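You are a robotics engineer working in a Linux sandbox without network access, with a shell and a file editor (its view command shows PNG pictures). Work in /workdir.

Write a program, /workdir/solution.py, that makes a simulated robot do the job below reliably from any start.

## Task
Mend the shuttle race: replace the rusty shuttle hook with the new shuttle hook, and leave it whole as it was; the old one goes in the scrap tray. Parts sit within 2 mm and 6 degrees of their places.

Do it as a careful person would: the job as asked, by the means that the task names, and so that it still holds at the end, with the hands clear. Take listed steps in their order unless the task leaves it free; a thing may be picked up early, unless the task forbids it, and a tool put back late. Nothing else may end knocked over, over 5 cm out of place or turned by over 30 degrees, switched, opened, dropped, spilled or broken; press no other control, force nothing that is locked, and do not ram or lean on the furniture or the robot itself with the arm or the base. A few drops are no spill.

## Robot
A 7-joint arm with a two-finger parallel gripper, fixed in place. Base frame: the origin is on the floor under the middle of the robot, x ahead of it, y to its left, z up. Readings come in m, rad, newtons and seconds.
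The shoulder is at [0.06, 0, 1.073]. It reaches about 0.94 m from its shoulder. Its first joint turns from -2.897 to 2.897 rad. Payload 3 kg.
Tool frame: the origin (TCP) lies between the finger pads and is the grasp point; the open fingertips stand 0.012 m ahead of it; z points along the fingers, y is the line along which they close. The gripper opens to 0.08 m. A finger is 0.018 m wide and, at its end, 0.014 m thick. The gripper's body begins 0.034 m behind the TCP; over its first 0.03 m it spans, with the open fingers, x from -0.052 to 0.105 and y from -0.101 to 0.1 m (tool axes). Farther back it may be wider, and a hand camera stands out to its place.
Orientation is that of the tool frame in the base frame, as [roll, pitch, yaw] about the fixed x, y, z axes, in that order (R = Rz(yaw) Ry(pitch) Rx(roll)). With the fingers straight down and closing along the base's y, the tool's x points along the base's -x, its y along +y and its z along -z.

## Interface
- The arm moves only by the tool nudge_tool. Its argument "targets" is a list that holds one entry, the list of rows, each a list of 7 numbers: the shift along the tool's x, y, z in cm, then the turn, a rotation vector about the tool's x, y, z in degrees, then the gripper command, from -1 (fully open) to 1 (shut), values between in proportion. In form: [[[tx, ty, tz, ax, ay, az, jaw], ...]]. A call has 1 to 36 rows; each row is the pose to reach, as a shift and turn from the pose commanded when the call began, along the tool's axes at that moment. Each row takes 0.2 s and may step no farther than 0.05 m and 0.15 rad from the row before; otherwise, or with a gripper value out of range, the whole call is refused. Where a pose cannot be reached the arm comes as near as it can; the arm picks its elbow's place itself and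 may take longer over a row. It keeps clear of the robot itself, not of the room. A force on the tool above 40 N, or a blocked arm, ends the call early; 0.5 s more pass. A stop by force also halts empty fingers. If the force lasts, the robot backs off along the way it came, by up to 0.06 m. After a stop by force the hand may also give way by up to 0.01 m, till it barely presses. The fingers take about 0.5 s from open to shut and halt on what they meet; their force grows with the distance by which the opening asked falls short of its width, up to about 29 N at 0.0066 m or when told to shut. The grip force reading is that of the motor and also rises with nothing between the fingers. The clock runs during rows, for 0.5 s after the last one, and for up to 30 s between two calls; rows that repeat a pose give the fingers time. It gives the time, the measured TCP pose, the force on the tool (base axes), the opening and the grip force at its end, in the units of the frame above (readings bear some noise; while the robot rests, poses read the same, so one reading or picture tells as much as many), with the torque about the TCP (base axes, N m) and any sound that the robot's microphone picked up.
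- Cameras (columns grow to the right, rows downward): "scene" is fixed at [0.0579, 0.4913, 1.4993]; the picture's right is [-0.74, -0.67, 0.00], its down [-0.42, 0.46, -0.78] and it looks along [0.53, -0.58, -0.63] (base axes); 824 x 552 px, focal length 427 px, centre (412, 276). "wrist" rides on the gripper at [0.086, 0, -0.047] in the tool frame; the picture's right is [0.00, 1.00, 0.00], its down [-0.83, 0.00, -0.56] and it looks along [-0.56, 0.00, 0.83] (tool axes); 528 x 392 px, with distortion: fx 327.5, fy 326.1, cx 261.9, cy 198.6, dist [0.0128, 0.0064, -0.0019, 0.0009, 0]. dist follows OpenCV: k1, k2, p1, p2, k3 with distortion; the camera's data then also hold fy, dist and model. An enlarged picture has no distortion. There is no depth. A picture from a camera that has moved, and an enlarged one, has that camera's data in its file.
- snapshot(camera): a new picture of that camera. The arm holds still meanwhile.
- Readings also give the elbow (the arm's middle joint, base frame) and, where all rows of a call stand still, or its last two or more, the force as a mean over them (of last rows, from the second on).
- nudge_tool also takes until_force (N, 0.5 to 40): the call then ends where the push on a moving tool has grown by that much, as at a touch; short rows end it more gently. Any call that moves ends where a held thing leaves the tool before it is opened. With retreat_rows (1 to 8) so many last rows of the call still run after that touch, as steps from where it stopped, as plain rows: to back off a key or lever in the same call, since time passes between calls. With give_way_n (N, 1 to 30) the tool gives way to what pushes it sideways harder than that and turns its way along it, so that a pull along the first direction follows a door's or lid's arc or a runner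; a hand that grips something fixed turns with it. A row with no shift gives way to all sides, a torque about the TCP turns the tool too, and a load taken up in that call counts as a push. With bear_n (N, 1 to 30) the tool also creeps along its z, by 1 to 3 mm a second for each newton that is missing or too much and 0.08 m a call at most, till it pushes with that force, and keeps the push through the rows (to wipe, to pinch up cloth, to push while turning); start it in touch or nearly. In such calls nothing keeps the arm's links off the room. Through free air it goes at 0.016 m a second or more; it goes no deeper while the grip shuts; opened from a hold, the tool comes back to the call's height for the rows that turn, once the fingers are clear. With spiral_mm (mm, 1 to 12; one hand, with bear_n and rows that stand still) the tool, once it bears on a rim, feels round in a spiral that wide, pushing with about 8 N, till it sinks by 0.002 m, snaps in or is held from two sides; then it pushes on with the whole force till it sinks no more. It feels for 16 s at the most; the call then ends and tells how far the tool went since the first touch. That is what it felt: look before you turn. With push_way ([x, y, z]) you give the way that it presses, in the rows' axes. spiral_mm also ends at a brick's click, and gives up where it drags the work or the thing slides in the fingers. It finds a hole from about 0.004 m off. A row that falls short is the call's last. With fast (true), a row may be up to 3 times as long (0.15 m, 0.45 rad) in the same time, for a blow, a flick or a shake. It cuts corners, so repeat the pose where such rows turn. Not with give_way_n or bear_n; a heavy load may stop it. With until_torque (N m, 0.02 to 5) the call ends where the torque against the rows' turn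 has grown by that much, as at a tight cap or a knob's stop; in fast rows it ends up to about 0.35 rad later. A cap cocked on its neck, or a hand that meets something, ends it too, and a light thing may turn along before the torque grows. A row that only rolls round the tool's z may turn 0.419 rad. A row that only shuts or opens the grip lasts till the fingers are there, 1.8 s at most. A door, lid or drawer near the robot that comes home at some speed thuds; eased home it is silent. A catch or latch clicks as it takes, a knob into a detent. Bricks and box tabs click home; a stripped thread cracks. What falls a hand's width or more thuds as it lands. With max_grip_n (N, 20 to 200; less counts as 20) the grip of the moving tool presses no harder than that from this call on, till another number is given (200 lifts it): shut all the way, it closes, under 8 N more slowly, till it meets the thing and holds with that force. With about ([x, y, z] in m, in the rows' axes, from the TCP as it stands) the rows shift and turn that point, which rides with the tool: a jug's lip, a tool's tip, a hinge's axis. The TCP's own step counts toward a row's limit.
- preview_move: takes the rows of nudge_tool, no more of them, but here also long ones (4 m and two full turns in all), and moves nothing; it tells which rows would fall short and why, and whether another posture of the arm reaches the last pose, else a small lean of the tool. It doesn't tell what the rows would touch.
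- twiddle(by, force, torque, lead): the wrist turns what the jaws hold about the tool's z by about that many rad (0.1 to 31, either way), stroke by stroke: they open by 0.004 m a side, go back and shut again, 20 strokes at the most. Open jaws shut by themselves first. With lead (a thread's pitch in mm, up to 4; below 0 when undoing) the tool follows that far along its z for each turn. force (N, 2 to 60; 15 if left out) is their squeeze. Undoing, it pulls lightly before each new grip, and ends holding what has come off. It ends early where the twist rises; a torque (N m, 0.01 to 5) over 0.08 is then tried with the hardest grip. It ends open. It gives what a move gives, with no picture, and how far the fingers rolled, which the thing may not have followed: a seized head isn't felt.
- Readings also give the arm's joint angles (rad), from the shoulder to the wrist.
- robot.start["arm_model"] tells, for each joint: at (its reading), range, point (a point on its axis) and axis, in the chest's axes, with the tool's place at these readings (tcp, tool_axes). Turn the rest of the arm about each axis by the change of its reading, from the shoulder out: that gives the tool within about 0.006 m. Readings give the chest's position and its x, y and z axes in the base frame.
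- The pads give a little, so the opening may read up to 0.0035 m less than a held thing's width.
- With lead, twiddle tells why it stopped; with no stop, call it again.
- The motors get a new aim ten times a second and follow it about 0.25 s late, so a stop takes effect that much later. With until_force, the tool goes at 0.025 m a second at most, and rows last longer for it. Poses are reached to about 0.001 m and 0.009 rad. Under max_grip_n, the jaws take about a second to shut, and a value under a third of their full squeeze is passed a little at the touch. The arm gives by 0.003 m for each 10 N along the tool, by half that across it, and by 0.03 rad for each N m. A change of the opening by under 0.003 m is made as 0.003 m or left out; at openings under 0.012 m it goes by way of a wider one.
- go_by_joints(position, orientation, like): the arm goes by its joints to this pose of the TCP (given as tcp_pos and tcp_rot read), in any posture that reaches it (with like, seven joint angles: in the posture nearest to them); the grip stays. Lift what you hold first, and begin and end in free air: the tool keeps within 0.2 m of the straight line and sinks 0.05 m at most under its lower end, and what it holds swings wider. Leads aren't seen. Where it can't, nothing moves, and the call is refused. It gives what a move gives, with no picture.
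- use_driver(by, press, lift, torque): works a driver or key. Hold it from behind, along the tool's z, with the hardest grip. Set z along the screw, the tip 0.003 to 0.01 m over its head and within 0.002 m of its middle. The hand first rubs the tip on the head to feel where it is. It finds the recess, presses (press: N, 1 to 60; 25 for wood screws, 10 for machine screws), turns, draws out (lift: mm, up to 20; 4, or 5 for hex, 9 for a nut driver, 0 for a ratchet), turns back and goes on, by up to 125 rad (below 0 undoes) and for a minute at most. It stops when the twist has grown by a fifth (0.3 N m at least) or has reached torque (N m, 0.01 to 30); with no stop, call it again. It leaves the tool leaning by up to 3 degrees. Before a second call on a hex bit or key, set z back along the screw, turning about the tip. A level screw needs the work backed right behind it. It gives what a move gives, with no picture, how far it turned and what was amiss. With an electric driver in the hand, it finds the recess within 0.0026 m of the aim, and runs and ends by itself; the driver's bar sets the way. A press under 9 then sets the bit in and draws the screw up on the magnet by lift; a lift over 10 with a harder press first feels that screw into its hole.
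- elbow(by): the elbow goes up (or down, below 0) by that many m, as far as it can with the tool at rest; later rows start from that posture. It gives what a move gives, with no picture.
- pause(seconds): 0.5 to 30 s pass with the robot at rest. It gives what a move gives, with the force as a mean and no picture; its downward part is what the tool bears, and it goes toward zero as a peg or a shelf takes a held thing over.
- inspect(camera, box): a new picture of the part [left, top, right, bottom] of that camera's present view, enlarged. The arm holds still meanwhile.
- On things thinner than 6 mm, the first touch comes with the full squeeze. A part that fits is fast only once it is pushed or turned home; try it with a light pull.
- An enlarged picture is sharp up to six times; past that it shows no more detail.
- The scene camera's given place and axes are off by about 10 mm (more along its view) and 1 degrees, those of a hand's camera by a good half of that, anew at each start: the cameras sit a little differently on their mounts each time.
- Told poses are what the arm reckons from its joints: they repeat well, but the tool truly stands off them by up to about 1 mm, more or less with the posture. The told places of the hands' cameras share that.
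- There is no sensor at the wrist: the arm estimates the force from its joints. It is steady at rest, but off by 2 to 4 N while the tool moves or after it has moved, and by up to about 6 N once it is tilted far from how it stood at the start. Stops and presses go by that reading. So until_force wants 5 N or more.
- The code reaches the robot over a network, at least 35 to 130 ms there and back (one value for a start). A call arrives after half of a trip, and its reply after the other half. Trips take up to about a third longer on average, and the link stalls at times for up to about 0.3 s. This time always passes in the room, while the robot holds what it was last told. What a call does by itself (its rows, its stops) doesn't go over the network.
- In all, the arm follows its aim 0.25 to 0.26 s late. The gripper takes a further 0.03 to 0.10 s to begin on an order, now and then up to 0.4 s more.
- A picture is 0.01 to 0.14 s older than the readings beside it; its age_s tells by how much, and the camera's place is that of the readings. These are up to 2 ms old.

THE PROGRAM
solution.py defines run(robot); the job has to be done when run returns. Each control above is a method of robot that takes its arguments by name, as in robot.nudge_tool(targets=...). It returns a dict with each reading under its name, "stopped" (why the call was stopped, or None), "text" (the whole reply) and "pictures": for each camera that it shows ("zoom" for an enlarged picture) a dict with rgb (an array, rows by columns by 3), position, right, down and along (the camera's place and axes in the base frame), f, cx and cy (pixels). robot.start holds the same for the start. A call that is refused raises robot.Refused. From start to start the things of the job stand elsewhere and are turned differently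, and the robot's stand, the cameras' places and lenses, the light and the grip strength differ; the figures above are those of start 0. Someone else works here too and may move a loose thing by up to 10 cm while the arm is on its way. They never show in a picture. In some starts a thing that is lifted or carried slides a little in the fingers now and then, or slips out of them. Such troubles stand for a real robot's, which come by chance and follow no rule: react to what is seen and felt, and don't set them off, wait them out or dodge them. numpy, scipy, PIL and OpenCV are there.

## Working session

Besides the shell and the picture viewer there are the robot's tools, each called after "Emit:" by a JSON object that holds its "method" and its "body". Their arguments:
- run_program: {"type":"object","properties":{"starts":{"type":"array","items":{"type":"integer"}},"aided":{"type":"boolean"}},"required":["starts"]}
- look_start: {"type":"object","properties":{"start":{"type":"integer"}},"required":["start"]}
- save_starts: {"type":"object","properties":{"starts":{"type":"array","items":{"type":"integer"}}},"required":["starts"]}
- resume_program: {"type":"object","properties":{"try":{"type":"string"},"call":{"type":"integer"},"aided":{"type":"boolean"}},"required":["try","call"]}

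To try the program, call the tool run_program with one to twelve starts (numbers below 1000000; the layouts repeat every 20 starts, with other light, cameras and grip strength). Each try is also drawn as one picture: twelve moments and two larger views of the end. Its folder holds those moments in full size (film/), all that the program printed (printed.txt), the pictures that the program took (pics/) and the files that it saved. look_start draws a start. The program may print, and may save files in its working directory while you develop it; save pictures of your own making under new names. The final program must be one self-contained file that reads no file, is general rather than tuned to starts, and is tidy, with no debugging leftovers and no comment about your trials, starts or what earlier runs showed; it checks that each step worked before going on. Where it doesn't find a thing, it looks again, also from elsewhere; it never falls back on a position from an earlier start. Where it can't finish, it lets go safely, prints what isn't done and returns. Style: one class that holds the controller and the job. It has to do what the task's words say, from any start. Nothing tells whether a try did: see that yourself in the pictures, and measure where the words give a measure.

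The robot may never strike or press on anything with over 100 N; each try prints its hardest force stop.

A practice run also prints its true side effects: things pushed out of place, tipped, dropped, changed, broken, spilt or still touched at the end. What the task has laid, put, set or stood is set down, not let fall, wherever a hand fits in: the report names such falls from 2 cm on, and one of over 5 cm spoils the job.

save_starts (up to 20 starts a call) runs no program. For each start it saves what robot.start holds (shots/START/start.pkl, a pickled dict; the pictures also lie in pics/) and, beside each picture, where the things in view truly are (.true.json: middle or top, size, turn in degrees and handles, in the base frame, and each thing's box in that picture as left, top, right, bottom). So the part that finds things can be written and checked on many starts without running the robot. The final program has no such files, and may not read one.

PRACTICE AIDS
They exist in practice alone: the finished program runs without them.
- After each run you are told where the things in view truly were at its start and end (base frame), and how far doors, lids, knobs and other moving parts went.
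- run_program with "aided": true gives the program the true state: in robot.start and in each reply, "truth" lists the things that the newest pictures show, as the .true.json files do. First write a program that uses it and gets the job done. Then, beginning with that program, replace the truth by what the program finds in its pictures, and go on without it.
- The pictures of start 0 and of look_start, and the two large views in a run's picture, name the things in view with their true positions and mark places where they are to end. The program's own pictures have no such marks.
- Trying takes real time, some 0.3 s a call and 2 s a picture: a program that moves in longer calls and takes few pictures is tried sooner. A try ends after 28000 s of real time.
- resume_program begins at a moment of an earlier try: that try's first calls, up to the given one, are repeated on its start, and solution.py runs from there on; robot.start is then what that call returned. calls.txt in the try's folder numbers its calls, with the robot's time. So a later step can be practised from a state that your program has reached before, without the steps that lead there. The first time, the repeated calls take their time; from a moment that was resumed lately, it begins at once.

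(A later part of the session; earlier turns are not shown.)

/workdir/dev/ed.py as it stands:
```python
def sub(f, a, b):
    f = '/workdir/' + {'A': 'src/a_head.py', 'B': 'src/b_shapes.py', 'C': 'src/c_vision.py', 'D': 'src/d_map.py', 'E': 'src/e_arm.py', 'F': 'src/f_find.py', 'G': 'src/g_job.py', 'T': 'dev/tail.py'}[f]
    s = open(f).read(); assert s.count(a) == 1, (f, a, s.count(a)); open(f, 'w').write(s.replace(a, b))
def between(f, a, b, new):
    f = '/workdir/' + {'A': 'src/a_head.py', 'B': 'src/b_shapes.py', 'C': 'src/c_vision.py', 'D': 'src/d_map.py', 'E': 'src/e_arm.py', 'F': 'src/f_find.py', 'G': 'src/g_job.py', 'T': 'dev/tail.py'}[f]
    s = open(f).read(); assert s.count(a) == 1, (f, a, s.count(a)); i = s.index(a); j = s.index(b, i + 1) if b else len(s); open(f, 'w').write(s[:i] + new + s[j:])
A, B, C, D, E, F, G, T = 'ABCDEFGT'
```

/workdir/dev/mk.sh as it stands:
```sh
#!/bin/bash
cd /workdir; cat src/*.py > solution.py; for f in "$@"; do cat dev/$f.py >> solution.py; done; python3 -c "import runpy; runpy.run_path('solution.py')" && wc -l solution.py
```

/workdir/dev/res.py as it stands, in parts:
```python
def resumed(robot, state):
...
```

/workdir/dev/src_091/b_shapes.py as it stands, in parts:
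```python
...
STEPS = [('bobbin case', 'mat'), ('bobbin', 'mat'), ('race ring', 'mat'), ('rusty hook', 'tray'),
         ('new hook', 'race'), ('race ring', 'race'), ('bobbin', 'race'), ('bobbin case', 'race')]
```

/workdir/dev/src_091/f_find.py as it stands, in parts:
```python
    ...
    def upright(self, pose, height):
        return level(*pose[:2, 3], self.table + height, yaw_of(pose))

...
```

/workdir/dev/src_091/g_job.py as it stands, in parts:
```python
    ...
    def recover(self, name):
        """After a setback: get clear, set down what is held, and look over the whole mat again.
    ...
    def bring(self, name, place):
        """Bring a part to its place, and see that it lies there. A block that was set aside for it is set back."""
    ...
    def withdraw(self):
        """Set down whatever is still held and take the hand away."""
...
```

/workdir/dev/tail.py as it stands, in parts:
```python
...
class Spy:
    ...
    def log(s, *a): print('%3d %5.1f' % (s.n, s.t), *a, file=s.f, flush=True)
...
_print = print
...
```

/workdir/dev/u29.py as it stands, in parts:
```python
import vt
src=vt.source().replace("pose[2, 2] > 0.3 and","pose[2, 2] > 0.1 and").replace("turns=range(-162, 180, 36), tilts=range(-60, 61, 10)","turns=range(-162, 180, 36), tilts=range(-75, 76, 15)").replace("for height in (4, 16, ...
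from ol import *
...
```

```bash
cd /workdir; sed -n 1,150p src/f_find.py; ls runs/091_start421; grep -n "PRINT\|BRING\|RECOVER\|DROP" runs/091_start421/log.txt | head -30; cat dev/stress.py
```

```text
    # Finding things

    def facing(self, view, name, pose):
        """The cosine of the angle between a part's axis and the line of sight."""
        eye = inv(self.to_camera(view, pose))[:3, 3]
        return eye @ AXES.get(name, (0, 0, 1)) / norm(eye)

    def colour_fit(self, view, name, pose):
        """How well a thing at this pose has its colour: a blue ring, a red tray, a brown or a bright hook.

        A loose bobbin that is seen from nearby and from the side should show some of its green thread.
        """
        patch = THINGS[name].patch
        if patch is None:
            return 1.0
        to_camera = self.to_camera(view, pose)
        pixels = self.pixels(view, to_camera, patch[self.unhidden(view, pose, patch)])
        if not len(pixels):
            return 1.0
        colours = self.sample(view, pixels[None])[0] + 5
        if 'bobbin' in name:
            far = name == 'bobbin' and to_camera[2, 3] > 260
            hidden = far or name in self.seated or self.facing(view, name, pose) > 0.95
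            return 1.0 if hidden or np.mean(colours[:, 1] > 1.35 * colours[:, ::2].max(1)) > 0.06 else 0.7
        red, green, blue = colour = np.median(colours, axis=0)
        if 'hook' in name:
            return self.is_rusty(colour) if 'rusty' in name else red < 1.25 * green
        return red > 1.4 * green if name == 'tray' else blue > 1.25 * red

    def with_foot(self, view, name, pose):
        """A part's outline together with the stretch of its lower edge that faces the camera."""
        foot = PARTS[name].foot
        eye = (inv(self.to_camera(view, pose))[:3, 3] - foot[:, :3])[:, :2]
        facing = (eye * foot[:, :2]).sum(1) > 0.4 * norm(eye, axis=1) * norm(foot[:, :2], axis=1)
        return np.vstack([PARTS[name].outline, foot[facing]])

    def block_outline(self, view, pose):
        """The block's edges but for those behind the race; with the bare race's lip, or with a ring that is fast."""
        sight = inv(self.to_camera(view, pose))[:3, 3] - BLOCK[:, :3]
        passing = BLOCK[:, :2] + sight[:, :2] * np.maximum(42 - BLOCK[:, 2:3], 0) / sight[:, 2:]
        pieces = [BLOCK[norm(passing, axis=1) > 29]]
        if 'race ring' not in self.seated:
            pieces.append(CUP)
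        elif self.held or 'bobbin' in self.seated:
            pieces.append(RING + [0, 0, PARTS['race ring'].seat, 0, 0, 0])
        return np.vstack(pieces)

    def fit_thing(self, view, name, start, reaches, tipped=False):
        """A thing's pose fitted from a start, and its share of matched edge; only a tipped one may rise or lean."""
        outline = THINGS[name].outline
        if name == 'block':
            outline = self.block_outline(view, start)
        elif name in PARTS and (tipped or start[2, 3] < self.table + PLATE_TOP + 2):
            outline = self.with_foot(view, name, start)
        spread = [3, 3, *((5, 6, 6) if tipped else (0.2, 0.05, 0.05)), 0.01 if THINGS[name].round else 5]
        pose, match = self.refine(view, outline, start, spread, reaches, self.screens())
        if tipped:
            lowest = carried(pose, np.vstack([outline, PARTS[name].foot]))[:, 2].min() - self.table
            facing = self.facing(view, name, pose)
            match *= -5 < lowest < HIGHEST_REST and pose[2, 2] > 0.3 and facing > 0.25
            match *= min(1.0, 0.5 + facing) * min(1.0, self.unhidden(view, pose, outline).mean() / 0.8)
        return pose, match * self.colour_fit(view, name, pose)

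    def spot(self, view, name, about, radius, swing=180):
        """The best pose of a thing in the plane of about, within radius and swing of it; and its match."""
        thing = THINGS[name]
        step = 170 / norm(thing.outline[:, :2], axis=1).max() * (0.5 if radius < 40 else 1)
        count = 0 if thing.round else int(swing / step)
        turns = [level(0, 0, 0, step * k) for k in range(-count, count + 1)]
        reaches = (1.5, 0.8, 0.5, 0.3, 0.3) if radius < 40 else (3, 2, 1, 0.5)
        return self.best_fit(lambda start: self.fit_thing(view, name, start, reaches, tilt_of(about) > TIPPED),
                             [about, *self.scan(view, thing.outline, about, radius, turns)])

    def spot_tipped(self, view, name, about, radius):
        """The best pose of a part that may lean on something, within radius of about; and its match."""
        part, marked = PARTS[name], view
        if 'ring' in name:
            blue = np.clip(view.image[..., 2:] - 1.15 * view.image[..., :2].max(-1, keepdims=True), 0, 12)
            marked = SimpleNamespace(**dict(vars(view), image=np.repeat(2 * blue, 3, -1)))
        yaws = [yaw_of(about)] if part.round else range(0, 360, 10)
        turns = [moved(level(0, 0, 0, yaw), [0, 0, 0, *tip, 0])
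                 for tip in product(part.tilts, part.tilts) if norm(tip) < max(part.tilts) + 9 for yaw in yaws]
        ground = level(*about[:2, 3], self.table)
        turns = [turn for turn in turns if self.facing(view, name, ground @ turn) > 0.3]
        starts = [pose for height in (4, 16, 28, 40) for pose in self.scan(
            marked, part.outline, ground @ level(0, 0, height), radius, turns, cell=0.7)]

        def best(starts):
            return self.best_fit(lambda start: self.fit_thing(view, name, start, (3, 2, 1.5, 1, 0.6, 0.4), True),
                                 starts, np.diag([4, 4, 9, 10, 10, 0])[:5], rounds=3)

        first = best(starts)
        return max(first, best([self.look_alike(view, first[0], np.median(part.outline[:, 2]))]),
                   key=lambda fit: fit[1])

    def spot_fallen(self, view, name, about, radius):
        """Fits of a part that may lean on something or lie upside down: each a pose, its match and the part's shape."""
        shapes = [name] if name in self.seated else faces(name)
        fits = [(*self.spot_tipped(view, face, about, radius), face) for face in shapes if PARTS[face].tilts]
        for face, height in product(shapes[1:], (0, PLATE_TOP)):
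            pose, match = self.spot(view, face, self.upright(about, height), radius)
            if not height or self.over_support(pose):
                fits.append((pose, match, face))
        return fits

    def look_alike(self, view, pose, height):
        """The pose, tipped the other way from the line of sight, in which a flat face at a height looks the same."""
        face = pose @ level(0, 0, height)
        sight = inv(self.to_camera(view, face))[:3, 3]
        flip = np.eye(4)
        flip[:3, :3] = (np.eye(3) - 2 * np.outer(sight, sight) / (sight @ sight)) * [1, 1, -1]
        return face @ flip @ level(0, 0, -height)

    def screens(self):
        """The box, in tool axes, that the held part hides."""
        if not self.held:
            return []
        part = PARTS[self.held]
        points = carried(self.grip, np.vstack([part.outline, part.foot]))
        return [(points.min(0), points.max(0))]

    def lying(self, name):
        """The name of a part's shape as it was last seen to lie."""
        return next(face for face in faces(name) if face in self.at)

    def note(self, name, pose):
        """Note a thing's pose, and by its name which way up it lies."""
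        self.at = {**{other: self.at[other] for other in self.at if other not in faces(name)}, name: pose}

    def set_block(self, pose):
        """Note a new pose of the block; the seated parts go with it."""
        for name in self.seated:
            self.at[name] = pose @ inv(self.at['block']) @ self.at[name]
        self.at['block'] = pose

    def upright(self, pose, height):
        return level(*pose[:2, 3], self.table + height, yaw_of(pose))

    def measure_block(self, view):
        pose, match = self.spot(view, 'block', self.upright(self.at['block'], 0), 20, 15)
        if match < 0.45:
            raise RuntimeError('the race block is not where it was')
        self.set_block(pose)

    def above_race(self, name):
        offset = (inv(self.at['block']) @ self.at[name])[:3, 3]
        return norm(offset[:2]) < 15 and offset[2] > PLATE_TOP and tilt_of(self.at[name]) < TIPPED

    def lies_clear(self, name):
calls.txt
film
film.png
log.txt
meta.pkl
pics
printed.txt
solution.py
state41.pkl
64: 23  24.9 BRING bobbin case mat
91: 41  50.4 BRING bobbin mat
109: 54  68.2 PRINT DROP bobbin 0.06 rel [-0.0 -7.0 62.2 y-0.1 t0.1] TRUE [100.0 778.0 815.0 y60.0 t75]
110: 54  68.2 PRINT Setback: dropped.
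111: 54  68.2 RECOVER bobbin
156: 67  93.5 PRINT Setback: the upturned bobbin is not where it was.
157: 67  93.5 RECOVER upturned bobbin
203: 78 124.6 PRINT Setback: the bobbin is not where it was.
204: 78 124.6 RECOVER bobbin
253: 91 158.7 PRINT Setback: the bobbin is not where it was.
254: 91 158.7 RECOVER bobbin
314:108 200.7 PRINT Setback: the upturned bobbin is not where it was.
315:108 200.7 RECOVER upturned bobbin
344:117 216.6 PRINT Setback: the upturned bobbin is not where it was.
345:117 216.6 RECOVER upturned bobbin
392:128 250.6 PRINT Setback: the bobbin is not where it was.
393:128 250.6 RECOVER bobbin
440:139 281.5 PRINT Setback: the bobbin is not where it was.
441:139 281.5 RECOVER bobbin
493:154 321.2 PRINT Setback: the upturned bobbin is not where it was.
494:154 321.2 RECOVER upturned bobbin
543:167 360.7 PRINT Setback: the upturned bobbin is not where it was.
544:167 360.7 RECOVER upturned bobbin
601:184 404.5 PRINT Setback: the upturned bobbin is not where it was.
602:184 404.5 RECOVER upturned bobbin
629:191 424.7 PRINT Setback: the upturned bobbin is not where it was.
630:191 424.7 RECOVER upturned bobbin
687:207 463.2 PRINT Setback: the upturned bobbin is not where it was.
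688:207 463.2 RECOVER upturned bobbin
715:214 477.6 PRINT Setback: the upturned bobbin is not where it was.

import random
class Stress(Dev):
    def bring(s, name, place):
        s.due = random.random() < 0.6; Dev.bring(s, name, place)
    def hover(s, pose):
        if s.due:
            s.due = False; name = s.held
            goal = s.at_height(pose, s.table + CARRY_HEIGHT) @ inv(s.grip)
            a, b = s.stance(s.tool), s.stance(goal); share = random.random()
            s.travel(s.pose_of(a + share * (b - a)))
            s.held = None; s.at[name] = s.tool @ s.grip; s.jaw = 1 - (PARTS[name].width + 8) / 40
            s.nudge([np.eye(4)] * 5)
            s.fingers(80); v = s.look(); s.log('PRINT DROP', name, '%.2f' % share, 'rel', _xyz(inv(s.at['block']) @ s.at[name]), s.true(v, name))
            raise RuntimeError('dropped')
        return Dev.hover(s, pose)
def run(robot):
    spy = Spy(robot); s = Stress(spy); t0 = _time.time()
    def say(*a, **k):
        if 'file' in k: return _print(*a, **k)
        spy.log('PRINT', *a)
        if 'Setback' not in a[0]: _print(*a)
    globals()['print'] = say
    try: s.mend()
    except Exception: spy.log(traceback.format_exc()); _print(traceback.format_exc()[-600:])
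    pickle.dump(dict(meta=s.meta, mat=s.mat, free=s.free, tall=s.tall, lens=s.lens, table=s.table), open('meta.pkl', 'wb'))
```

```bash
cd /workdir/dev; python3 - <<'E'
from ed import *
sub(B, "turns=range(-162, 180, 36), tilts=range(-60, 61, 10)", "turns=range(-162, 180, 36), tilts=range(-75, 76, 15)")
sub(F, "pose[2, 2] > 0.3 and", "pose[2, 2] > 0.1 and")
sub(F, "(4, 16, 28, 40)", "(4, 16, 28, 40, 52)")
E
cat > e29.py <<'E'

def run(robot):
    s = resumed(robot, '091_start421/state41.pkl'); name = 'bobbin'
    try:
        s.at[name] = s.upright(s.tool, 62); s.seated.remove(name)
        s.recover(name)
        for k in (1, 2): s.bring(*STEPS[k])
        s.withdraw()
    except Exception: s.log(traceback.format_exc()); _print(traceback.format_exc()[-200:])
    pickle.dump(dict(meta=s.meta, mat=s.mat, free=s.free, tall=s.tall, lens=s.lens, table=s.table), open('meta.pkl', 'wb'))
E
cd ..; dev/mk.sh tail res e29; sed -n 50,58p runs/091_start421/calls.txt
```

```text
1541 solution.py
50 64.2 s nudge_tool
51 65.1 s nudge_tool
52 66.8 s nudge_tool
53 68.2 s nudge_tool
54 68.2 s inspect
55 69.8 s nudge_tool
56 72.0 s nudge_tool
57 72.0 s inspect
58 74.5 s nudge_tool
```

Emit:
{"method": "resume_program", "body": {"try": "091_start421", "call": 54, "aided": true}}

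```text
start 421: the program ran to its end; ended at 339 s after 161 calls; force stops 0; side effects: none; picture: runs/092_start421/film.png
truly, at the start (base frame, m): race block middle [0.093, 0.782, 0.804], turned 59.0 degrees; new shuttle hook middle [0.093, 0.669, 0.784], turned 36.0 degrees; race ring middle [0.093, 0.782, 0.816], turned 59.0 degrees; bobbin case middle [0.082, 0.788, 0.823], turned 59.0 degrees; rusty shuttle hook middle [0.089, 0.784, 0.82], turned 59.0 degrees; race scrap top [0.06, 0.583, 0.781], turned 90.0 degrees; scrap tray middle [0.06, 0.583, 0.787], turned 90.0 degrees; thread spool middle [-0.056, 0.616, 0.809], turned -88.0 degrees; thread spool middle [-0.104, 0.568, 0.809], turned -9.0 degrees
truly, at the end (base frame, m): race block middle [0.093, 0.782, 0.804], turned 59.0 degrees; new shuttle hook middle [0.093, 0.669, 0.784], turned 36.0 degrees; green bobbin middle [0.197, 0.663, 0.783], turned 43.0 degrees; race ring middle [0.182, 0.583, 0.782], turned 60.0 degrees; bobbin case middle [0.179, 0.766, 0.785], turned 59.0 degrees; rusty shuttle hook middle [0.089, 0.784, 0.82], turned 59.0 degrees; race scrap top [0.06, 0.583, 0.781], turned 90.0 degrees; scrap tray middle [0.06, 0.583, 0.787], turned 90.0 degrees; thread spool middle [-0.056, 0.616, 0.809], turned -88.0 degrees; thread spool middle [-0.056, 0.664, 0.809], turned -136.0 degrees; thread spool middle [-0.056, 0.712, 0.809], turned 18.0 degrees; thread spool middle [-0.104, 0.568, 0.809], turned -9.0 degrees; thread spool middle [-0.104, 0.616, 0.809], turned -171.0 degrees; thread spool middle [-0.104, 0.664, 0.809], turned -127.0 degrees; spool rack middle [-0.08, 0.64, 0.798], turned -90.0 degrees; thread spool middle [-0.104, 0.712, 0.809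], turned 135.0 degrees
Setback: the fingers met something over the bobbin.
Setback: the fingers missed the bobbin.
Setback: the fingers met something over the bobbin.
Setback: the fingers missed the bobbin.
Setback: the fingers met something over the upturned bobbin.
Setback: the fingers missed the bobbin.
```

```bash
cd /workdir; cp -r src dev/src_093; dev/mk.sh; awk 'length>120' solution.py; grep -n -i "pickle\|open(\|truth\|trial\|debug" solution.py; python3 -m pyflakes solution.py 2>&1 | head
```

```text
1435 solution.py
297:            def misfit(trial):
299:                                       for sight, edge in zip(sights(trial), found)])
python3.13: No module named pyflakes
```

Emit:
{"method": "run_program", "body": {"starts": [5048,5049,5050,5051,5052,5053,5054,5055,5056,5057,5058,5059]}}

```text
start 5048: the program ran to its end; ended at 334 s after 229 calls; force stops 0; side effects: none; picture: runs/093_start5048/film.png
truly, at the start (base frame, m): race block middle [0.595, 0.455, 0.804], turned 41.0 degrees; new shuttle hook middle [0.53, 0.348, 0.784], turned 120.0 degrees; race ring middle [0.595, 0.455, 0.816], turned 41.0 degrees; bobbin case middle [0.587, 0.464, 0.823], turned 41.0 degrees; rusty shuttle hook middle [0.592, 0.458, 0.82], turned 41.0 degrees; race scrap top [0.464, 0.265, 0.781], turned 39.0 degrees; thread spool middle [0.361, 0.44, 0.809], turned -133.0 degrees; thread spool middle [0.394, 0.474, 0.809], turned 179.0 degrees; thread spool middle [0.327, 0.474, 0.809], turned 144.0 degrees; thread spool middle [0.293, 0.44, 0.809], turned -54.0 degrees; thread spool middle [0.361, 0.508, 0.809], turned -172.0 degrees; thread spool middle [0.428, 0.508, 0.809], turned -27.0 degrees; lid middle [0.208, 0.52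, 0.844], turned -135.0 degrees; thread spool middle [0.394, 0.542, 0.809], turned 90.0 degrees; spool rack middle [0.361, 0.474, 0.798], turned -135.0 degrees; small jar middle [0.208, 0.52, 0.811], turned -135.0 degrees
truly, at the end (base frame, m): race block middle [0.595, 0.455, 0.804], turned 41.0 degrees; new shuttle hook middle [0.592, 0.457, 0.82], turned 43.0 degrees; race ring middle [0.595, 0.455, 0.816], turned 41.0 degrees; bobbin case middle [0.587, 0.464, 0.823], turned 42.0 degrees; rusty shuttle hook middle [0.459, 0.269, 0.788], turned 42.0 degrees; race scrap top [0.464, 0.265, 0.781], turned 39.0 degrees; scrap tray middle [0.464, 0.265, 0.787], turned 39.0 degrees; thread spool middle [0.361, 0.44, 0.809], turned -133.0 degrees; thread spool middle [0.394, 0.474, 0.809], turned 179.0 degrees; thread spool middle [0.428, 0.508, 0.809], turned -27.0 degrees; thread spool middle [0.327, 0.474, 0.809], turned 144.0 degrees; thread spool middle [0.293, 0.44, 0.809], turned -54.0 degrees; thread spool middle [0.361, 0.508, 0.809], turned -172.0 degrees; spool rack middle [0.361, 0.474, 0.798], turned -135.0 degrees; thread spool middle [0.394, 0.542, 0.809], turned 90.0 degrees; lid middle [0.208, 0.52, 0.844], turned -135.0 degrees
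Setback: the bobbin case slipped out of the fingers.
Setback: the fingers missed the new hook.
The new hook is in, the race is whole again and the rusty hook lies in the scrap tray.

start 5049: the program ran to its end; ended at 265 s after 201 calls; force stops 0; side effects: none; picture: runs/093_start5049/film.png
truly, at the start (base frame, m): race block middle [0.18, 0.781, 0.804], turned 111.0 degrees; new shuttle hook middle [0.213, 0.649, 0.784], turned 177.0 degrees; race ring middle [0.18, 0.781, 0.816], turned 111.0 degrees; bobbin case middle [0.168, 0.776, 0.823], turned 111.0 degrees; rusty shuttle hook middle [0.176, 0.779, 0.82], turned 111.0 degrees; race scrap top [0.11, 0.583, 0.781], turned 90.0 degrees; lid middle [-0.17, 0.565, 0.844], turned -90.0 degrees; thread spool middle [-0.054, 0.568, 0.809], turned -9.0 degrees; small jar middle [-0.17, 0.565, 0.811], turned -90.0 degrees; thread spool middle [-0.054, 0.616, 0.809], turned -171.0 degrees; thread spool middle [-0.006, 0.616, 0.809], turned -88.0 degrees; thread spool middle [-0.054, 0.664, 0.809], turned -127.0 degrees; thread spool middle [-0.006, 0.664, 0.809], turned -136.0 degrees; spool rack middle [-0.03, 0.64, 0.798], turned -90.0 degrees; scrap tray middle [0.11, 0.583, 0.787], turned 90.0 degrees; button middle [-0.144, 0.637, 0.777], turned -87.0 degrees
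truly, at the end (base frame, m): race block middle [0.18, 0.781, 0.804], turned 111.0 degrees; new shuttle hook middle [0.176, 0.779, 0.82], turned 112.0 degrees; race ring middle [0.18, 0.781, 0.816], turned 111.0 degrees; bobbin case middle [0.168, 0.776, 0.823], turned 112.0 degrees; rusty shuttle hook middle [0.105, 0.578, 0.788], turned 112.0 degrees; race scrap top [0.11, 0.583, 0.781], turned 90.0 degrees; scrap tray middle [0.11, 0.583, 0.787], turned 90.0 degrees; thread spool middle [-0.006, 0.616, 0.809], turned -88.0 degrees; thread spool middle [-0.006, 0.664, 0.809], turned -136.0 degrees; thread spool middle [-0.054, 0.568, 0.809], turned -9.0 degrees; thread spool middle [-0.054, 0.616, 0.809], turned -171.0 degrees; thread spool middle [-0.006, 0.712, 0.809], turned 18.0 degrees; thread spool middle [-0.054, 0.664, 0.809], turned -127.0 degrees; spool rack middle [-0.03, 0.64, 0.798], turned -90.0 degrees; thread spool middle [-0.054, 0.712, 0.809], turned 135.0 degrees; lid middle [-0.17, 0.565, 0.844], turned -90.0 degrees
The new hook is in, the race is whole again and the rusty hook lies in the scrap tray.

start 5050: the program ran to its end; ended at 297 s after 212 calls; force stops 0; side effects: none; picture: runs/093_start5050/film.png
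truly, at the start (base frame, m): race block middle [0.118, 0.777, 0.804], turned 128.0 degrees; new shuttle hook middle [0.16, 0.593, 0.784], turned -98.0 degrees; race ring middle [0.118, 0.777, 0.816], turned 128.0 degrees; bobbin case middle [0.108, 0.769, 0.823], turned 128.0 degrees; rusty shuttle hook middle [0.115, 0.774, 0.82], turned 128.0 degrees; race scrap top [0.06, 0.583, 0.781], turned 90.0 degrees; scrap tray middle [0.06, 0.583, 0.787], turned 90.0 degrees
truly, at the end (base frame, m): race block middle [0.118, 0.777, 0.804], turned 128.0 degrees; new shuttle hook middle [0.115, 0.774, 0.82], turned 129.0 degrees; race ring middle [0.118, 0.777, 0.816], turned 128.0 degrees; bobbin case middle [0.108, 0.769, 0.823], turned 128.0 degrees; rusty shuttle hook middle [0.055, 0.581, 0.788], turned 128.0 degrees; race scrap top [0.06, 0.583, 0.781], turned 90.0 degrees; scrap tray middle [0.06, 0.583, 0.787], turned 90.0 degrees; thread spool middle [-0.056, 0.616, 0.809], turned -88.0 degrees; thread spool middle [-0.056, 0.664, 0.809], turned -136.0 degrees; thread spool middle [-0.104, 0.568, 0.809], turned -9.0 degrees; thread spool middle [-0.104, 0.616, 0.809], turned -171.0 degrees; thread spool middle [-0.056, 0.712, 0.809], turned 18.0 degrees; thread spool middle [-0.104, 0.664, 0.809], turned -127.0 degrees; spool rack middle [-0.08, 0.64, 0.798], turned -90.0 degrees; thread spool middle [-0.104, 0.712, 0.809], turned 135.0 degrees; lid middle [-0.22, 0.565, 0.844], turned -90.0 degrees
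Setback: the fingers missed the new hook.
The new hook is in, the race is whole again and the rusty hook lies in the scrap tray.

start 5051: the program ran to its end; ended at 278 s after 211 calls; force stops 0; side effects: none; picture: runs/093_start5051/film.png
truly, at the start (base frame, m): race block middle [0.118, 0.701, 0.804], turned 93.0 degrees; new shuttle hook middle [0.253, 0.655, 0.784], turned -87.0 degrees; race ring middle [0.118, 0.701, 0.816], turned 93.0 degrees; bobbin case middle [0.106, 0.7, 0.823], turned 93.0 degrees; rusty shuttle hook middle [0.114, 0.7, 0.82], turned 93.0 degrees; race scrap top [0.151, 0.547, 0.781], turned -31.0 degrees; lid middle [-0.17, 0.515, 0.844], turned -90.0 degrees; thread spool middle [-0.054, 0.518, 0.809], turned -9.0 degrees; small jar middle [-0.17, 0.515, 0.811], turned -90.0 degrees; thread spool middle [-0.054, 0.566, 0.809], turned -171.0 degrees; thread spool middle [-0.006, 0.566, 0.809], turned -88.0 degrees; thread spool middle [-0.054, 0.614, 0.809], turned -127.0 degrees; thread spool middle [-0.006, 0.614, 0.809], turned -136.0 degrees; spool rack middle [-0.03, 0.59, 0.798], turned -90.0 degrees; button middle [-0.144, 0.587, 0.777], turned -87.0 degrees; thread spool middle [-0.054, 0.662, 0.809], turned 135.0 degrees
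truly, at the end (base frame, m): race block middle [0.118, 0.7, 0.804], turned 93.0 degrees; new shuttle hook middle [0.114, 0.7, 0.82], turned 94.0 degrees; race ring middle [0.118, 0.7, 0.816], turned 93.0 degrees; bobbin case middle [0.106, 0.7, 0.823], turned 93.0 degrees; rusty shuttle hook middle [0.147, 0.547, 0.788], turned 93.0 degrees; race scrap top [0.151, 0.547, 0.781], turned -31.0 degrees; scrap tray middle [0.151, 0.547, 0.787], turned -31.0 degrees; thread spool middle [-0.006, 0.566, 0.809], turned -88.0 degrees; thread spool middle [-0.006, 0.614, 0.809], turned -136.0 degrees; thread spool middle [-0.054, 0.518, 0.809], turned -9.0 degrees; thread spool middle [-0.054, 0.566, 0.809], turned -171.0 degrees; thread spool middle [-0.006, 0.662, 0.809], turned 18.0 degrees; thread spool middle [-0.054, 0.614, 0.809], turned -127.0 degrees; spool rack middle [-0.03, 0.59, 0.798], turned -90.0 degrees; thread spool middle [-0.054, 0.662, 0.809], turned 135.0 degrees; lid middle [-0.17, 0.515, 0.844], turned -90.0 degrees
The new hook is in, the race is whole again and the rusty hook lies in the scrap tray.

start 5052: the program ran to its end; ended at 237 s after 187 calls; force stops 0; side effects: none; picture: runs/093_start5052/film.png
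truly, at the start (base frame, m): race block middle [0.199, 0.78, 0.804], turned 82.0 degrees; new shuttle hook middle [0.212, 0.616, 0.784], turned 93.0 degrees; race ring middle [0.199, 0.78, 0.816], turned 82.0 degrees; bobbin case middle [0.187, 0.782, 0.823], turned 82.0 degrees; rusty shuttle hook middle [0.195, 0.78, 0.82], turned 82.0 degrees; race scrap top [0.09, 0.653, 0.781], turned -80.0 degrees; thread spool middle [-0.054, 0.568, 0.809], turned -9.0 degrees; lid middle [-0.17, 0.565, 0.844], turned -90.0 degrees; thread spool middle [-0.054, 0.616, 0.809], turned -171.0 degrees; thread spool middle [-0.006, 0.616, 0.809], turned -88.0 degrees; small jar middle [-0.17, 0.565, 0.811], turned -90.0 degrees; thread spool middle [-0.054, 0.664, 0.809], turned -127.0 degrees; thread spool middle [-0.006, 0.664, 0.809], turned -136.0 degrees; spool rack middle [-0.03, 0.64, 0.798], turned -90.0 degrees; button middle [-0.144, 0.637, 0.777], turned -87.0 degrees; scrap tray middle [0.09, 0.653, 0.787], turned -80.0 degrees
truly, at the end (base frame, m): race block middle [0.199, 0.78, 0.804], turned 82.0 degrees; new shuttle hook middle [0.195, 0.781, 0.82], turned 83.0 degrees; race ring middle [0.199, 0.78, 0.816], turned 82.0 degrees; bobbin case middle [0.187, 0.781, 0.823], turned 81.0 degrees; rusty shuttle hook middle [0.084, 0.654, 0.788], turned 82.0 degrees; race scrap top [0.09, 0.653, 0.781], turned -80.0 degrees; scrap tray middle [0.09, 0.653, 0.787], turned -80.0 degrees; thread spool middle [-0.006, 0.616, 0.809], turned -88.0 degrees; thread spool middle [-0.006, 0.664, 0.809], turned -136.0 degrees; thread spool middle [-0.054, 0.568, 0.809], turned -9.0 degrees; thread spool middle [-0.054, 0.616, 0.809], turned -171.0 degrees; thread spool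 middle [-0.006, 0.712, 0.809], turned 18.0 degrees; thread spool middle [-0.054, 0.664, 0.809], turned -127.0 degrees; spool rack middle [-0.03, 0.64, 0.798], turned -90.0 degrees; thread spool middle [-0.054, 0.712, 0.809], turned 135.0 degrees; lid middle [-0.17, 0.565, 0.844], turned -90.0 degrees
The new hook is in, the race is whole again and the rusty hook lies in the scrap tray.

start 5053: the program ran to its end; ended at 275 s after 202 calls; force stops 0; side effects: none; picture: runs/093_start5053/film.png
truly, at the start (base frame, m): race block middle [0.16, 0.791, 0.804], turned 117.0 degrees; new shuttle hook middle [0.214, 0.6, 0.784], turned 69.0 degrees; race ring middle [0.16, 0.791, 0.816], turned 117.0 degrees; bobbin case middle [0.149, 0.785, 0.823], turned 117.0 degrees; rusty shuttle hook middle [0.156, 0.789, 0.82], turned 117.0 degrees; race scrap top [0.121, 0.613, 0.781], turned 75.0 degrees; scrap tray middle [0.121, 0.613, 0.787], turned 75.0 degrees; thread spool middle [-0.054, 0.568, 0.809], turned -9.0 degrees; thread spool middle [-0.006, 0.616, 0.809], turned -88.0 degrees; thread spool middle [-0.054, 0.616, 0.809], turned -171.0 degrees
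truly, at the end (base frame, m): race block middle [0.16, 0.791, 0.804], turned 117.0 degrees; new shuttle hook middle [0.156, 0.789, 0.82], turned 118.0 degrees; race ring middle [0.16, 0.791, 0.816], turned 117.0 degrees; bobbin case middle [0.149, 0.786, 0.823], turned 115.0 degrees; rusty shuttle hook middle [0.115, 0.61, 0.788], turned 117.0 degrees; race scrap top [0.121, 0.613, 0.781], turned 75.0 degrees; scrap tray middle [0.121, 0.613, 0.787], turned 75.0 degrees; thread spool middle [-0.006, 0.616, 0.809], turned -88.0 degrees; thread spool middle [-0.006, 0.664, 0.809], turned -136.0 degrees; thread spool middle [-0.054, 0.568, 0.809], turned -9.0 degrees; thread spool middle [-0.006, 0.712, 0.809], turned 18.0 degrees; thread spool middle [-0.054, 0.616, 0.809], turned -171.0 degrees; thread spool middle [-0.054, 0.664, 0.809], turned -127.0 degrees; spool rack middle [-0.03, 0.64, 0.798], turned -90.0 degrees; thread spool middle [-0.054, 0.712, 0.809], turned 135.0 degrees; small jar middle [-0.17, 0.565, 0.811], turned -90.0 degrees
The new hook is in, the race is whole again and the rusty hook lies in the scrap tray.

start 5054: the program ran to its end; ended at 517 s after 263 calls; force stops 0; side effects: none; picture: runs/093_start5054/film.png
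truly, at the start (base frame, m): race block middle [0.132, 0.75, 0.804], turned 76.0 degrees; new shuttle hook middle [0.176, 0.637, 0.784], turned 123.0 degrees; race ring middle [0.132, 0.75, 0.816], turned 76.0 degrees; bobbin case middle [0.12, 0.753, 0.823], turned 76.0 degrees; rusty shuttle hook middle [0.128, 0.751, 0.82], turned 76.0 degrees; race scrap top [0.044, 0.604, 0.781], turned -4.0 degrees; thread spool middle [-0.104, 0.518, 0.809], turned -9.0 degrees; lid middle [-0.22, 0.515, 0.844], turned -90.0 degrees; thread spool middle [-0.104, 0.566, 0.809], turned -171.0 degrees; thread spool middle [-0.056, 0.566, 0.809], turned -88.0 degrees; small jar middle [-0.22, 0.515, 0.811], turned -90.0 degrees; thread spool middle [-0.104, 0.614, 0.809], turned -127.0 degrees; thread spool middle [-0.056, 0.614, 0.809], turned -136.0 degrees; spool rack middle [-0.08, 0.59, 0.798], turned -90.0 degrees; button middle [-0.194, 0.587, 0.777], turned -87.0 degrees; thread spool middle [-0.104, 0.662, 0.809], turned 135.0 degrees
truly, at the end (base frame, m): race block middle [0.132, 0.749, 0.804], turned 76.0 degrees; new shuttle hook middle [0.127, 0.75, 0.82], turned 75.0 degrees; race ring middle [0.132, 0.749, 0.816], turned 76.0 degrees; bobbin case middle [0.12, 0.752, 0.823], turned 76.0 degrees; rusty shuttle hook middle [0.038, 0.604, 0.788], turned 59.0 degrees; race scrap top [0.044, 0.604, 0.781], turned -4.0 degrees; scrap tray middle [0.044, 0.604, 0.787], turned -4.0 degrees; thread spool middle [-0.056, 0.566, 0.809], turned -88.0 degrees; thread spool middle [-0.056, 0.614, 0.809], turned -136.0 degrees; thread spool middle [-0.056, 0.662, 0.809], turned 18.0 degrees; thread spool middle [-0.104, 0.566, 0.809], turned -171.0 degrees; thread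 spool middle [-0.104, 0.518, 0.809], turned -9.0 degrees; thread spool middle [-0.104, 0.614, 0.809], turned -127.0 degrees; spool rack middle [-0.08, 0.59, 0.798], turned -90.0 degrees; thread spool middle [-0.104, 0.662, 0.809], turned 135.0 degrees; lid middle [-0.22, 0.515, 0.844], turned -90.0 degrees
Setback: the rusty hook slipped out of the fingers.
Setback: the new hook is not where it was.
The new hook is in, the race is whole again and the rusty hook lies in the scrap tray.

start 5055: the program ran to its end; ended at 243 s after 193 calls; force stops 0; side effects: none; picture: runs/093_start5055/film.png
truly, at the start (base frame, m): race block middle [0.843, -0.1, 0.804], turned -2.0 degrees; new shuttle hook middle [0.718, -0.108, 0.784], turned -41.0 degrees; race ring middle [0.843, -0.1, 0.816], turned -2.0 degrees; bobbin case middle [0.843, -0.087, 0.823], turned -2.0 degrees; race scrap top [0.683, -0.01, 0.781], turned 0.0 degrees; scrap tray middle [0.683, -0.01, 0.787], turned 0.0 degrees; thread spool middle [0.668, 0.154, 0.809], turned -99.0 degrees; thread spool middle [0.716, 0.106, 0.809], turned -178.0 degrees; thread spool middle [0.716, 0.154, 0.809], turned 99.0 degrees; lid middle [0.665, 0.27, 0.844], turned -180.0 degrees; thread spool middle [0.764, 0.106, 0.809], turned 134.0 degrees; spool rack middle [0.74, 0.13, 0.798], turned 180.0 degrees; thread spool middle [0.764, 0.154, 0.809], turned 143.0 degrees; small jar middle [0.665, 0.27, 0.811], turned 180.0 degrees
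truly, at the end (base frame, m): race block middle [0.843, -0.1, 0.804], turned -2.0 degrees; new shuttle hook middle [0.843, -0.095, 0.82], turned -2.0 degrees; race ring middle [0.843, -0.1, 0.816], turned -1.0 degrees; bobbin case middle [0.843, -0.087, 0.823], turned -1.0 degrees; rusty shuttle hook middle [0.684, -0.005, 0.788], turned -2.0 degrees; race scrap top [0.683, -0.01, 0.781], turned 0.0 degrees; scrap tray middle [0.683, -0.01, 0.787], turned 0.0 degrees; thread spool middle [0.716, 0.106, 0.809], turned -178.0 degrees; thread spool middle [0.764, 0.106, 0.809], turned 134.0 degrees; thread spool middle [0.668, 0.154, 0.809], turned -99.0 degrees; thread spool middle [0.716, 0.154, 0.809], turned 99.0 degrees; thread spool middle [0.812, 0.106, 0.809], turned -72.0 degrees; thread spool middle [0.764, 0.154, 0.809], turned 143.0 degrees; spool rack middle [0.74, 0.13, 0.798], turned 180.0 degrees; thread spool middle [0.812, 0.154, 0.809], turned 45.0 degrees; lid middle [0.665, 0.27, 0.844], turned -180.0 degrees
The new hook is in, the race is whole again and the rusty hook lies in the scrap tray.

start 5056: the program ran to its end; ended at 246 s after 191 calls; force stops 0; side effects: none; picture: runs/093_start5056/film.png
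truly, at the start (base frame, m): race block middle [0.165, 0.777, 0.804], turned 83.0 degrees; new shuttle hook middle [0.07, 0.716, 0.784], turned 24.0 degrees; race ring middle [0.165, 0.777, 0.816], turned 83.0 degrees; bobbin case middle [0.153, 0.778, 0.823], turned 83.0 degrees; rusty shuttle hook middle [0.161, 0.777, 0.82], turned 83.0 degrees; race scrap top [0.115, 0.612, 0.781], turned -166.0 degrees; scrap tray middle [0.115, 0.612, 0.787], turned -166.0 degrees; thread spool middle [-0.006, 0.666, 0.809], turned -88.0 degrees; thread spool middle [-0.054, 0.618, 0.809], turned -9.0 degrees; thread spool middle [-0.006, 0.714, 0.809], turned -136.0 degrees; thread spool middle [-0.054, 0.666, 0.809], turned -171.0 degrees; spool rack middle [-0.03, 0.69, 0.798], turned -90.0 degrees; thread spool middle [-0.054, 0.714, 0.809], turned -127.0 degrees; thread spool middle [-0.006, 0.762, 0.809], turned 18.0 degrees
truly, at the end (base frame, m): race block middle [0.165, 0.777, 0.804], turned 83.0 degrees; new shuttle hook middle [0.161, 0.777, 0.82], turned 84.0 degrees; race ring middle [0.165, 0.777, 0.816], turned 83.0 degrees; bobbin case middle [0.153, 0.778, 0.823], turned 83.0 degrees; rusty shuttle hook middle [0.109, 0.612, 0.788], turned 83.0 degrees; race scrap top [0.115, 0.612, 0.781], turned -166.0 degrees; scrap tray middle [0.115, 0.612, 0.787], turned -166.0 degrees; thread spool middle [-0.006, 0.666, 0.809], turned -88.0 degrees; thread spool middle [-0.006, 0.714, 0.809], turned -136.0 degrees; thread spool middle [-0.054, 0.618, 0.809], turned -9.0 degrees; thread spool middle [-0.054, 0.666, 0.809], turned -171.0 degrees; thread spool middle [-0.006, 0.762, 0.809], turned 18.0 degrees; thread spool middle [-0.054, 0.714, 0.809], turned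 -127.0 degrees; spool rack middle [-0.03, 0.69, 0.798], turned -90.0 degrees; thread spool middle [-0.054, 0.762, 0.809], turned 135.0 degrees; lid middle [-0.17, 0.615, 0.844], turned -90.0 degrees
The new hook is in, the race is whole again and the rusty hook lies in the scrap tray.

start 5057: the program ran to its end; ended at 244 s after 189 calls; force stops 0; side effects: none; picture: runs/093_start5057/film.png
truly, at the start (base frame, m): race block middle [0.082, 0.78, 0.804], turned 43.0 degrees; new shuttle hook middle [0.112, 0.657, 0.784], turned -113.0 degrees; race ring middle [0.082, 0.78, 0.816], turned 43.0 degrees; bobbin case middle [0.073, 0.789, 0.823], turned 43.0 degrees; rusty shuttle hook middle [0.079, 0.783, 0.82], turned 43.0 degrees; race scrap top [0.01, 0.583, 0.781], turned 90.0 degrees
truly, at the end (base frame, m): race block middle [0.082, 0.78, 0.804], turned 43.0 degrees; new shuttle hook middle [0.079, 0.783, 0.82], turned 46.0 degrees; race ring middle [0.082, 0.78, 0.816], turned 44.0 degrees; bobbin case middle [0.073, 0.789, 0.823], turned 43.0 degrees; rusty shuttle hook middle [0.006, 0.588, 0.788], turned 43.0 degrees; race scrap top [0.01, 0.583, 0.781], turned 90.0 degrees; scrap tray middle [0.01, 0.583, 0.787], turned 90.0 degrees; thread spool middle [-0.106, 0.616, 0.809], turned -88.0 degrees; thread spool middle [-0.106, 0.664, 0.809], turned -136.0 degrees; thread spool middle [-0.106, 0.712, 0.809], turned 18.0 degrees; thread spool middle [-0.154, 0.568, 0.809], turned -9.0 degrees; thread spool middle [-0.154, 0.616, 0.809], turned -171.0 degrees; thread spool middle [-0.154, 0.664, 0.809], turned -127.0 degrees; spool rack middle [-0.13, 0.64, 0.798], turned -90.0 degrees; thread spool middle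 [-0.154, 0.712, 0.809], turned 135.0 degrees; tailor's chalk middle [-0.119, 0.83, 0.778], turned -70.0 degrees
The new hook is in, the race is whole again and the rusty hook lies in the scrap tray.

start 5058: the program ran to its end; ended at 235 s after 189 calls; force stops 0; side effects: none; picture: runs/093_start5058/film.png
truly, at the start (base frame, m): race block middle [0.216, 0.69, 0.804], turned 61.0 degrees; new shuttle hook middle [0.276, 0.562, 0.784], turned 93.0 degrees; race ring middle [0.216, 0.69, 0.816], turned 61.0 degrees; bobbin case middle [0.205, 0.696, 0.823], turned 61.0 degrees; rusty shuttle hook middle [0.212, 0.692, 0.82], turned 61.0 degrees; race scrap top [0.16, 0.533, 0.781], turned 90.0 degrees; scrap tray middle [0.16, 0.533, 0.787], turned 90.0 degrees; thread spool middle [0.044, 0.566, 0.809], turned -88.0 degrees; thread spool middle [0.044, 0.614, 0.809], turned -136.0 degrees; thread spool middle [-0.004, 0.518, 0.809], turned -9.0 degrees; thread spool middle [-0.004, 0.566, 0.809], turned -171.0 degrees; thread spool middle [0.044, 0.662, 0.809], turned 18.0 degrees; spool rack middle [0.02, 0.59, 0.798], turned -90.0 degrees; thread spool middle [-0.004, 0.614, 0.809], turned -127.0 degrees; thread spool middle [-0.004, 0.662, 0.809], turned 135.0 degrees
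truly, at the end (base frame, m): race block middle [0.216, 0.69, 0.804], turned 61.0 degrees; new shuttle hook middle [0.212, 0.691, 0.82], turned 62.0 degrees; race ring middle [0.216, 0.69, 0.816], turned 61.0 degrees; bobbin case middle [0.205, 0.696, 0.823], turned 61.0 degrees; rusty shuttle hook middle [0.155, 0.535, 0.788], turned 62.0 degrees; race scrap top [0.16, 0.533, 0.781], turned 90.0 degrees; scrap tray middle [0.16, 0.533, 0.787], turned 90.0 degrees; thread spool middle [0.044, 0.566, 0.809], turned -88.0 degrees; thread spool middle [0.044, 0.614, 0.809], turned -136.0 degrees; thread spool middle [0.044, 0.662, 0.809], turned 18.0 degrees; thread spool middle [-0.004, 0.518, 0.809], turned -9.0 degrees; thread spool middle [-0.004, 0.566, 0.809], turned -171.0 degrees; thread spool middle [-0.004, 0.614, 0.809], turned -127.0 degrees; spool rack middle [0.02, 0.59, 0.798], turned -90.0 degrees; thread spool middle [-0.004, 0.662, 0.809], turned 135.0 degrees; lid middle [-0.12, 0.515, 0.844], turned -90.0 degrees
The new hook is in, the race is whole again and the rusty hook lies in the scrap tray.

start 5059: the program ran to its end; ended at 247 s after 204 calls; force stops 0; side effects: none; picture: runs/093_start5059/film.png
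truly, at the start (base frame, m): race block middle [0.55, 0.579, 0.804], turned 40.0 degrees; new shuttle hook middle [0.58, 0.423, 0.784], turned 126.0 degrees; race ring middle [0.55, 0.579, 0.816], turned 40.0 degrees; bobbin case middle [0.543, 0.589, 0.823], turned 40.0 degrees; rusty shuttle hook middle [0.548, 0.583, 0.82], turned 40.0 degrees; race scrap top [0.449, 0.484, 0.781], turned 112.0 degrees; scrap tray middle [0.449, 0.484, 0.787], turned 112.0 degrees; thread spool middle [0.361, 0.581, 0.809], turned -133.0 degrees; thread spool middle [0.293, 0.581, 0.809], turned -54.0 degrees; thread spool middle [0.395, 0.615, 0.809], turned 179.0 degrees; thread spool middle [0.327, 0.615, 0.809], turned 144.0 degrees; spool rack middle [0.361, 0.615, 0.798], turned -135.0 degrees; thread spool middle [0.361, 0.649, 0.809], turned -172.0 degrees; thread spool middle [0.429, 0.649, 0.809], turned -27.0 degrees; lid middle [0.209, 0.661, 0.844], turned -135.0 degrees; thread spool middle [0.395, 0.683, 0.809], turned 90.0 degrees
truly, at the end (base frame, m): race block middle [0.55, 0.579, 0.804], turned 40.0 degrees; new shuttle hook middle [0.548, 0.583, 0.82], turned 40.0 degrees; race ring middle [0.55, 0.579, 0.816], turned 39.0 degrees; bobbin case middle [0.542, 0.589, 0.823], turned 41.0 degrees; rusty shuttle hook middle [0.445, 0.488, 0.788], turned 39.0 degrees; race scrap top [0.449, 0.484, 0.781], turned 112.0 degrees; scrap tray middle [0.449, 0.484, 0.787], turned 112.0 degrees; thread spool middle [0.361, 0.581, 0.809], turned -133.0 degrees; thread spool middle [0.395, 0.615, 0.809], turned 179.0 degrees; thread spool middle [0.429, 0.649, 0.809], turned -27.0 degrees; thread spool middle [0.293, 0.581, 0.809], turned -54.0 degrees; thread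 spool middle [0.327, 0.615, 0.809], turned 144.0 degrees; thread spool middle [0.361, 0.649, 0.809], turned -172.0 degrees; spool rack middle [0.361, 0.615, 0.798], turned -135.0 degrees; thread spool middle [0.395, 0.683, 0.809], turned 90.0 degrees; lid middle [0.209, 0.661, 0.844], turned -135.0 degrees
The new hook is in, the race is whole again and the rusty hook lies in the scrap tray.
```

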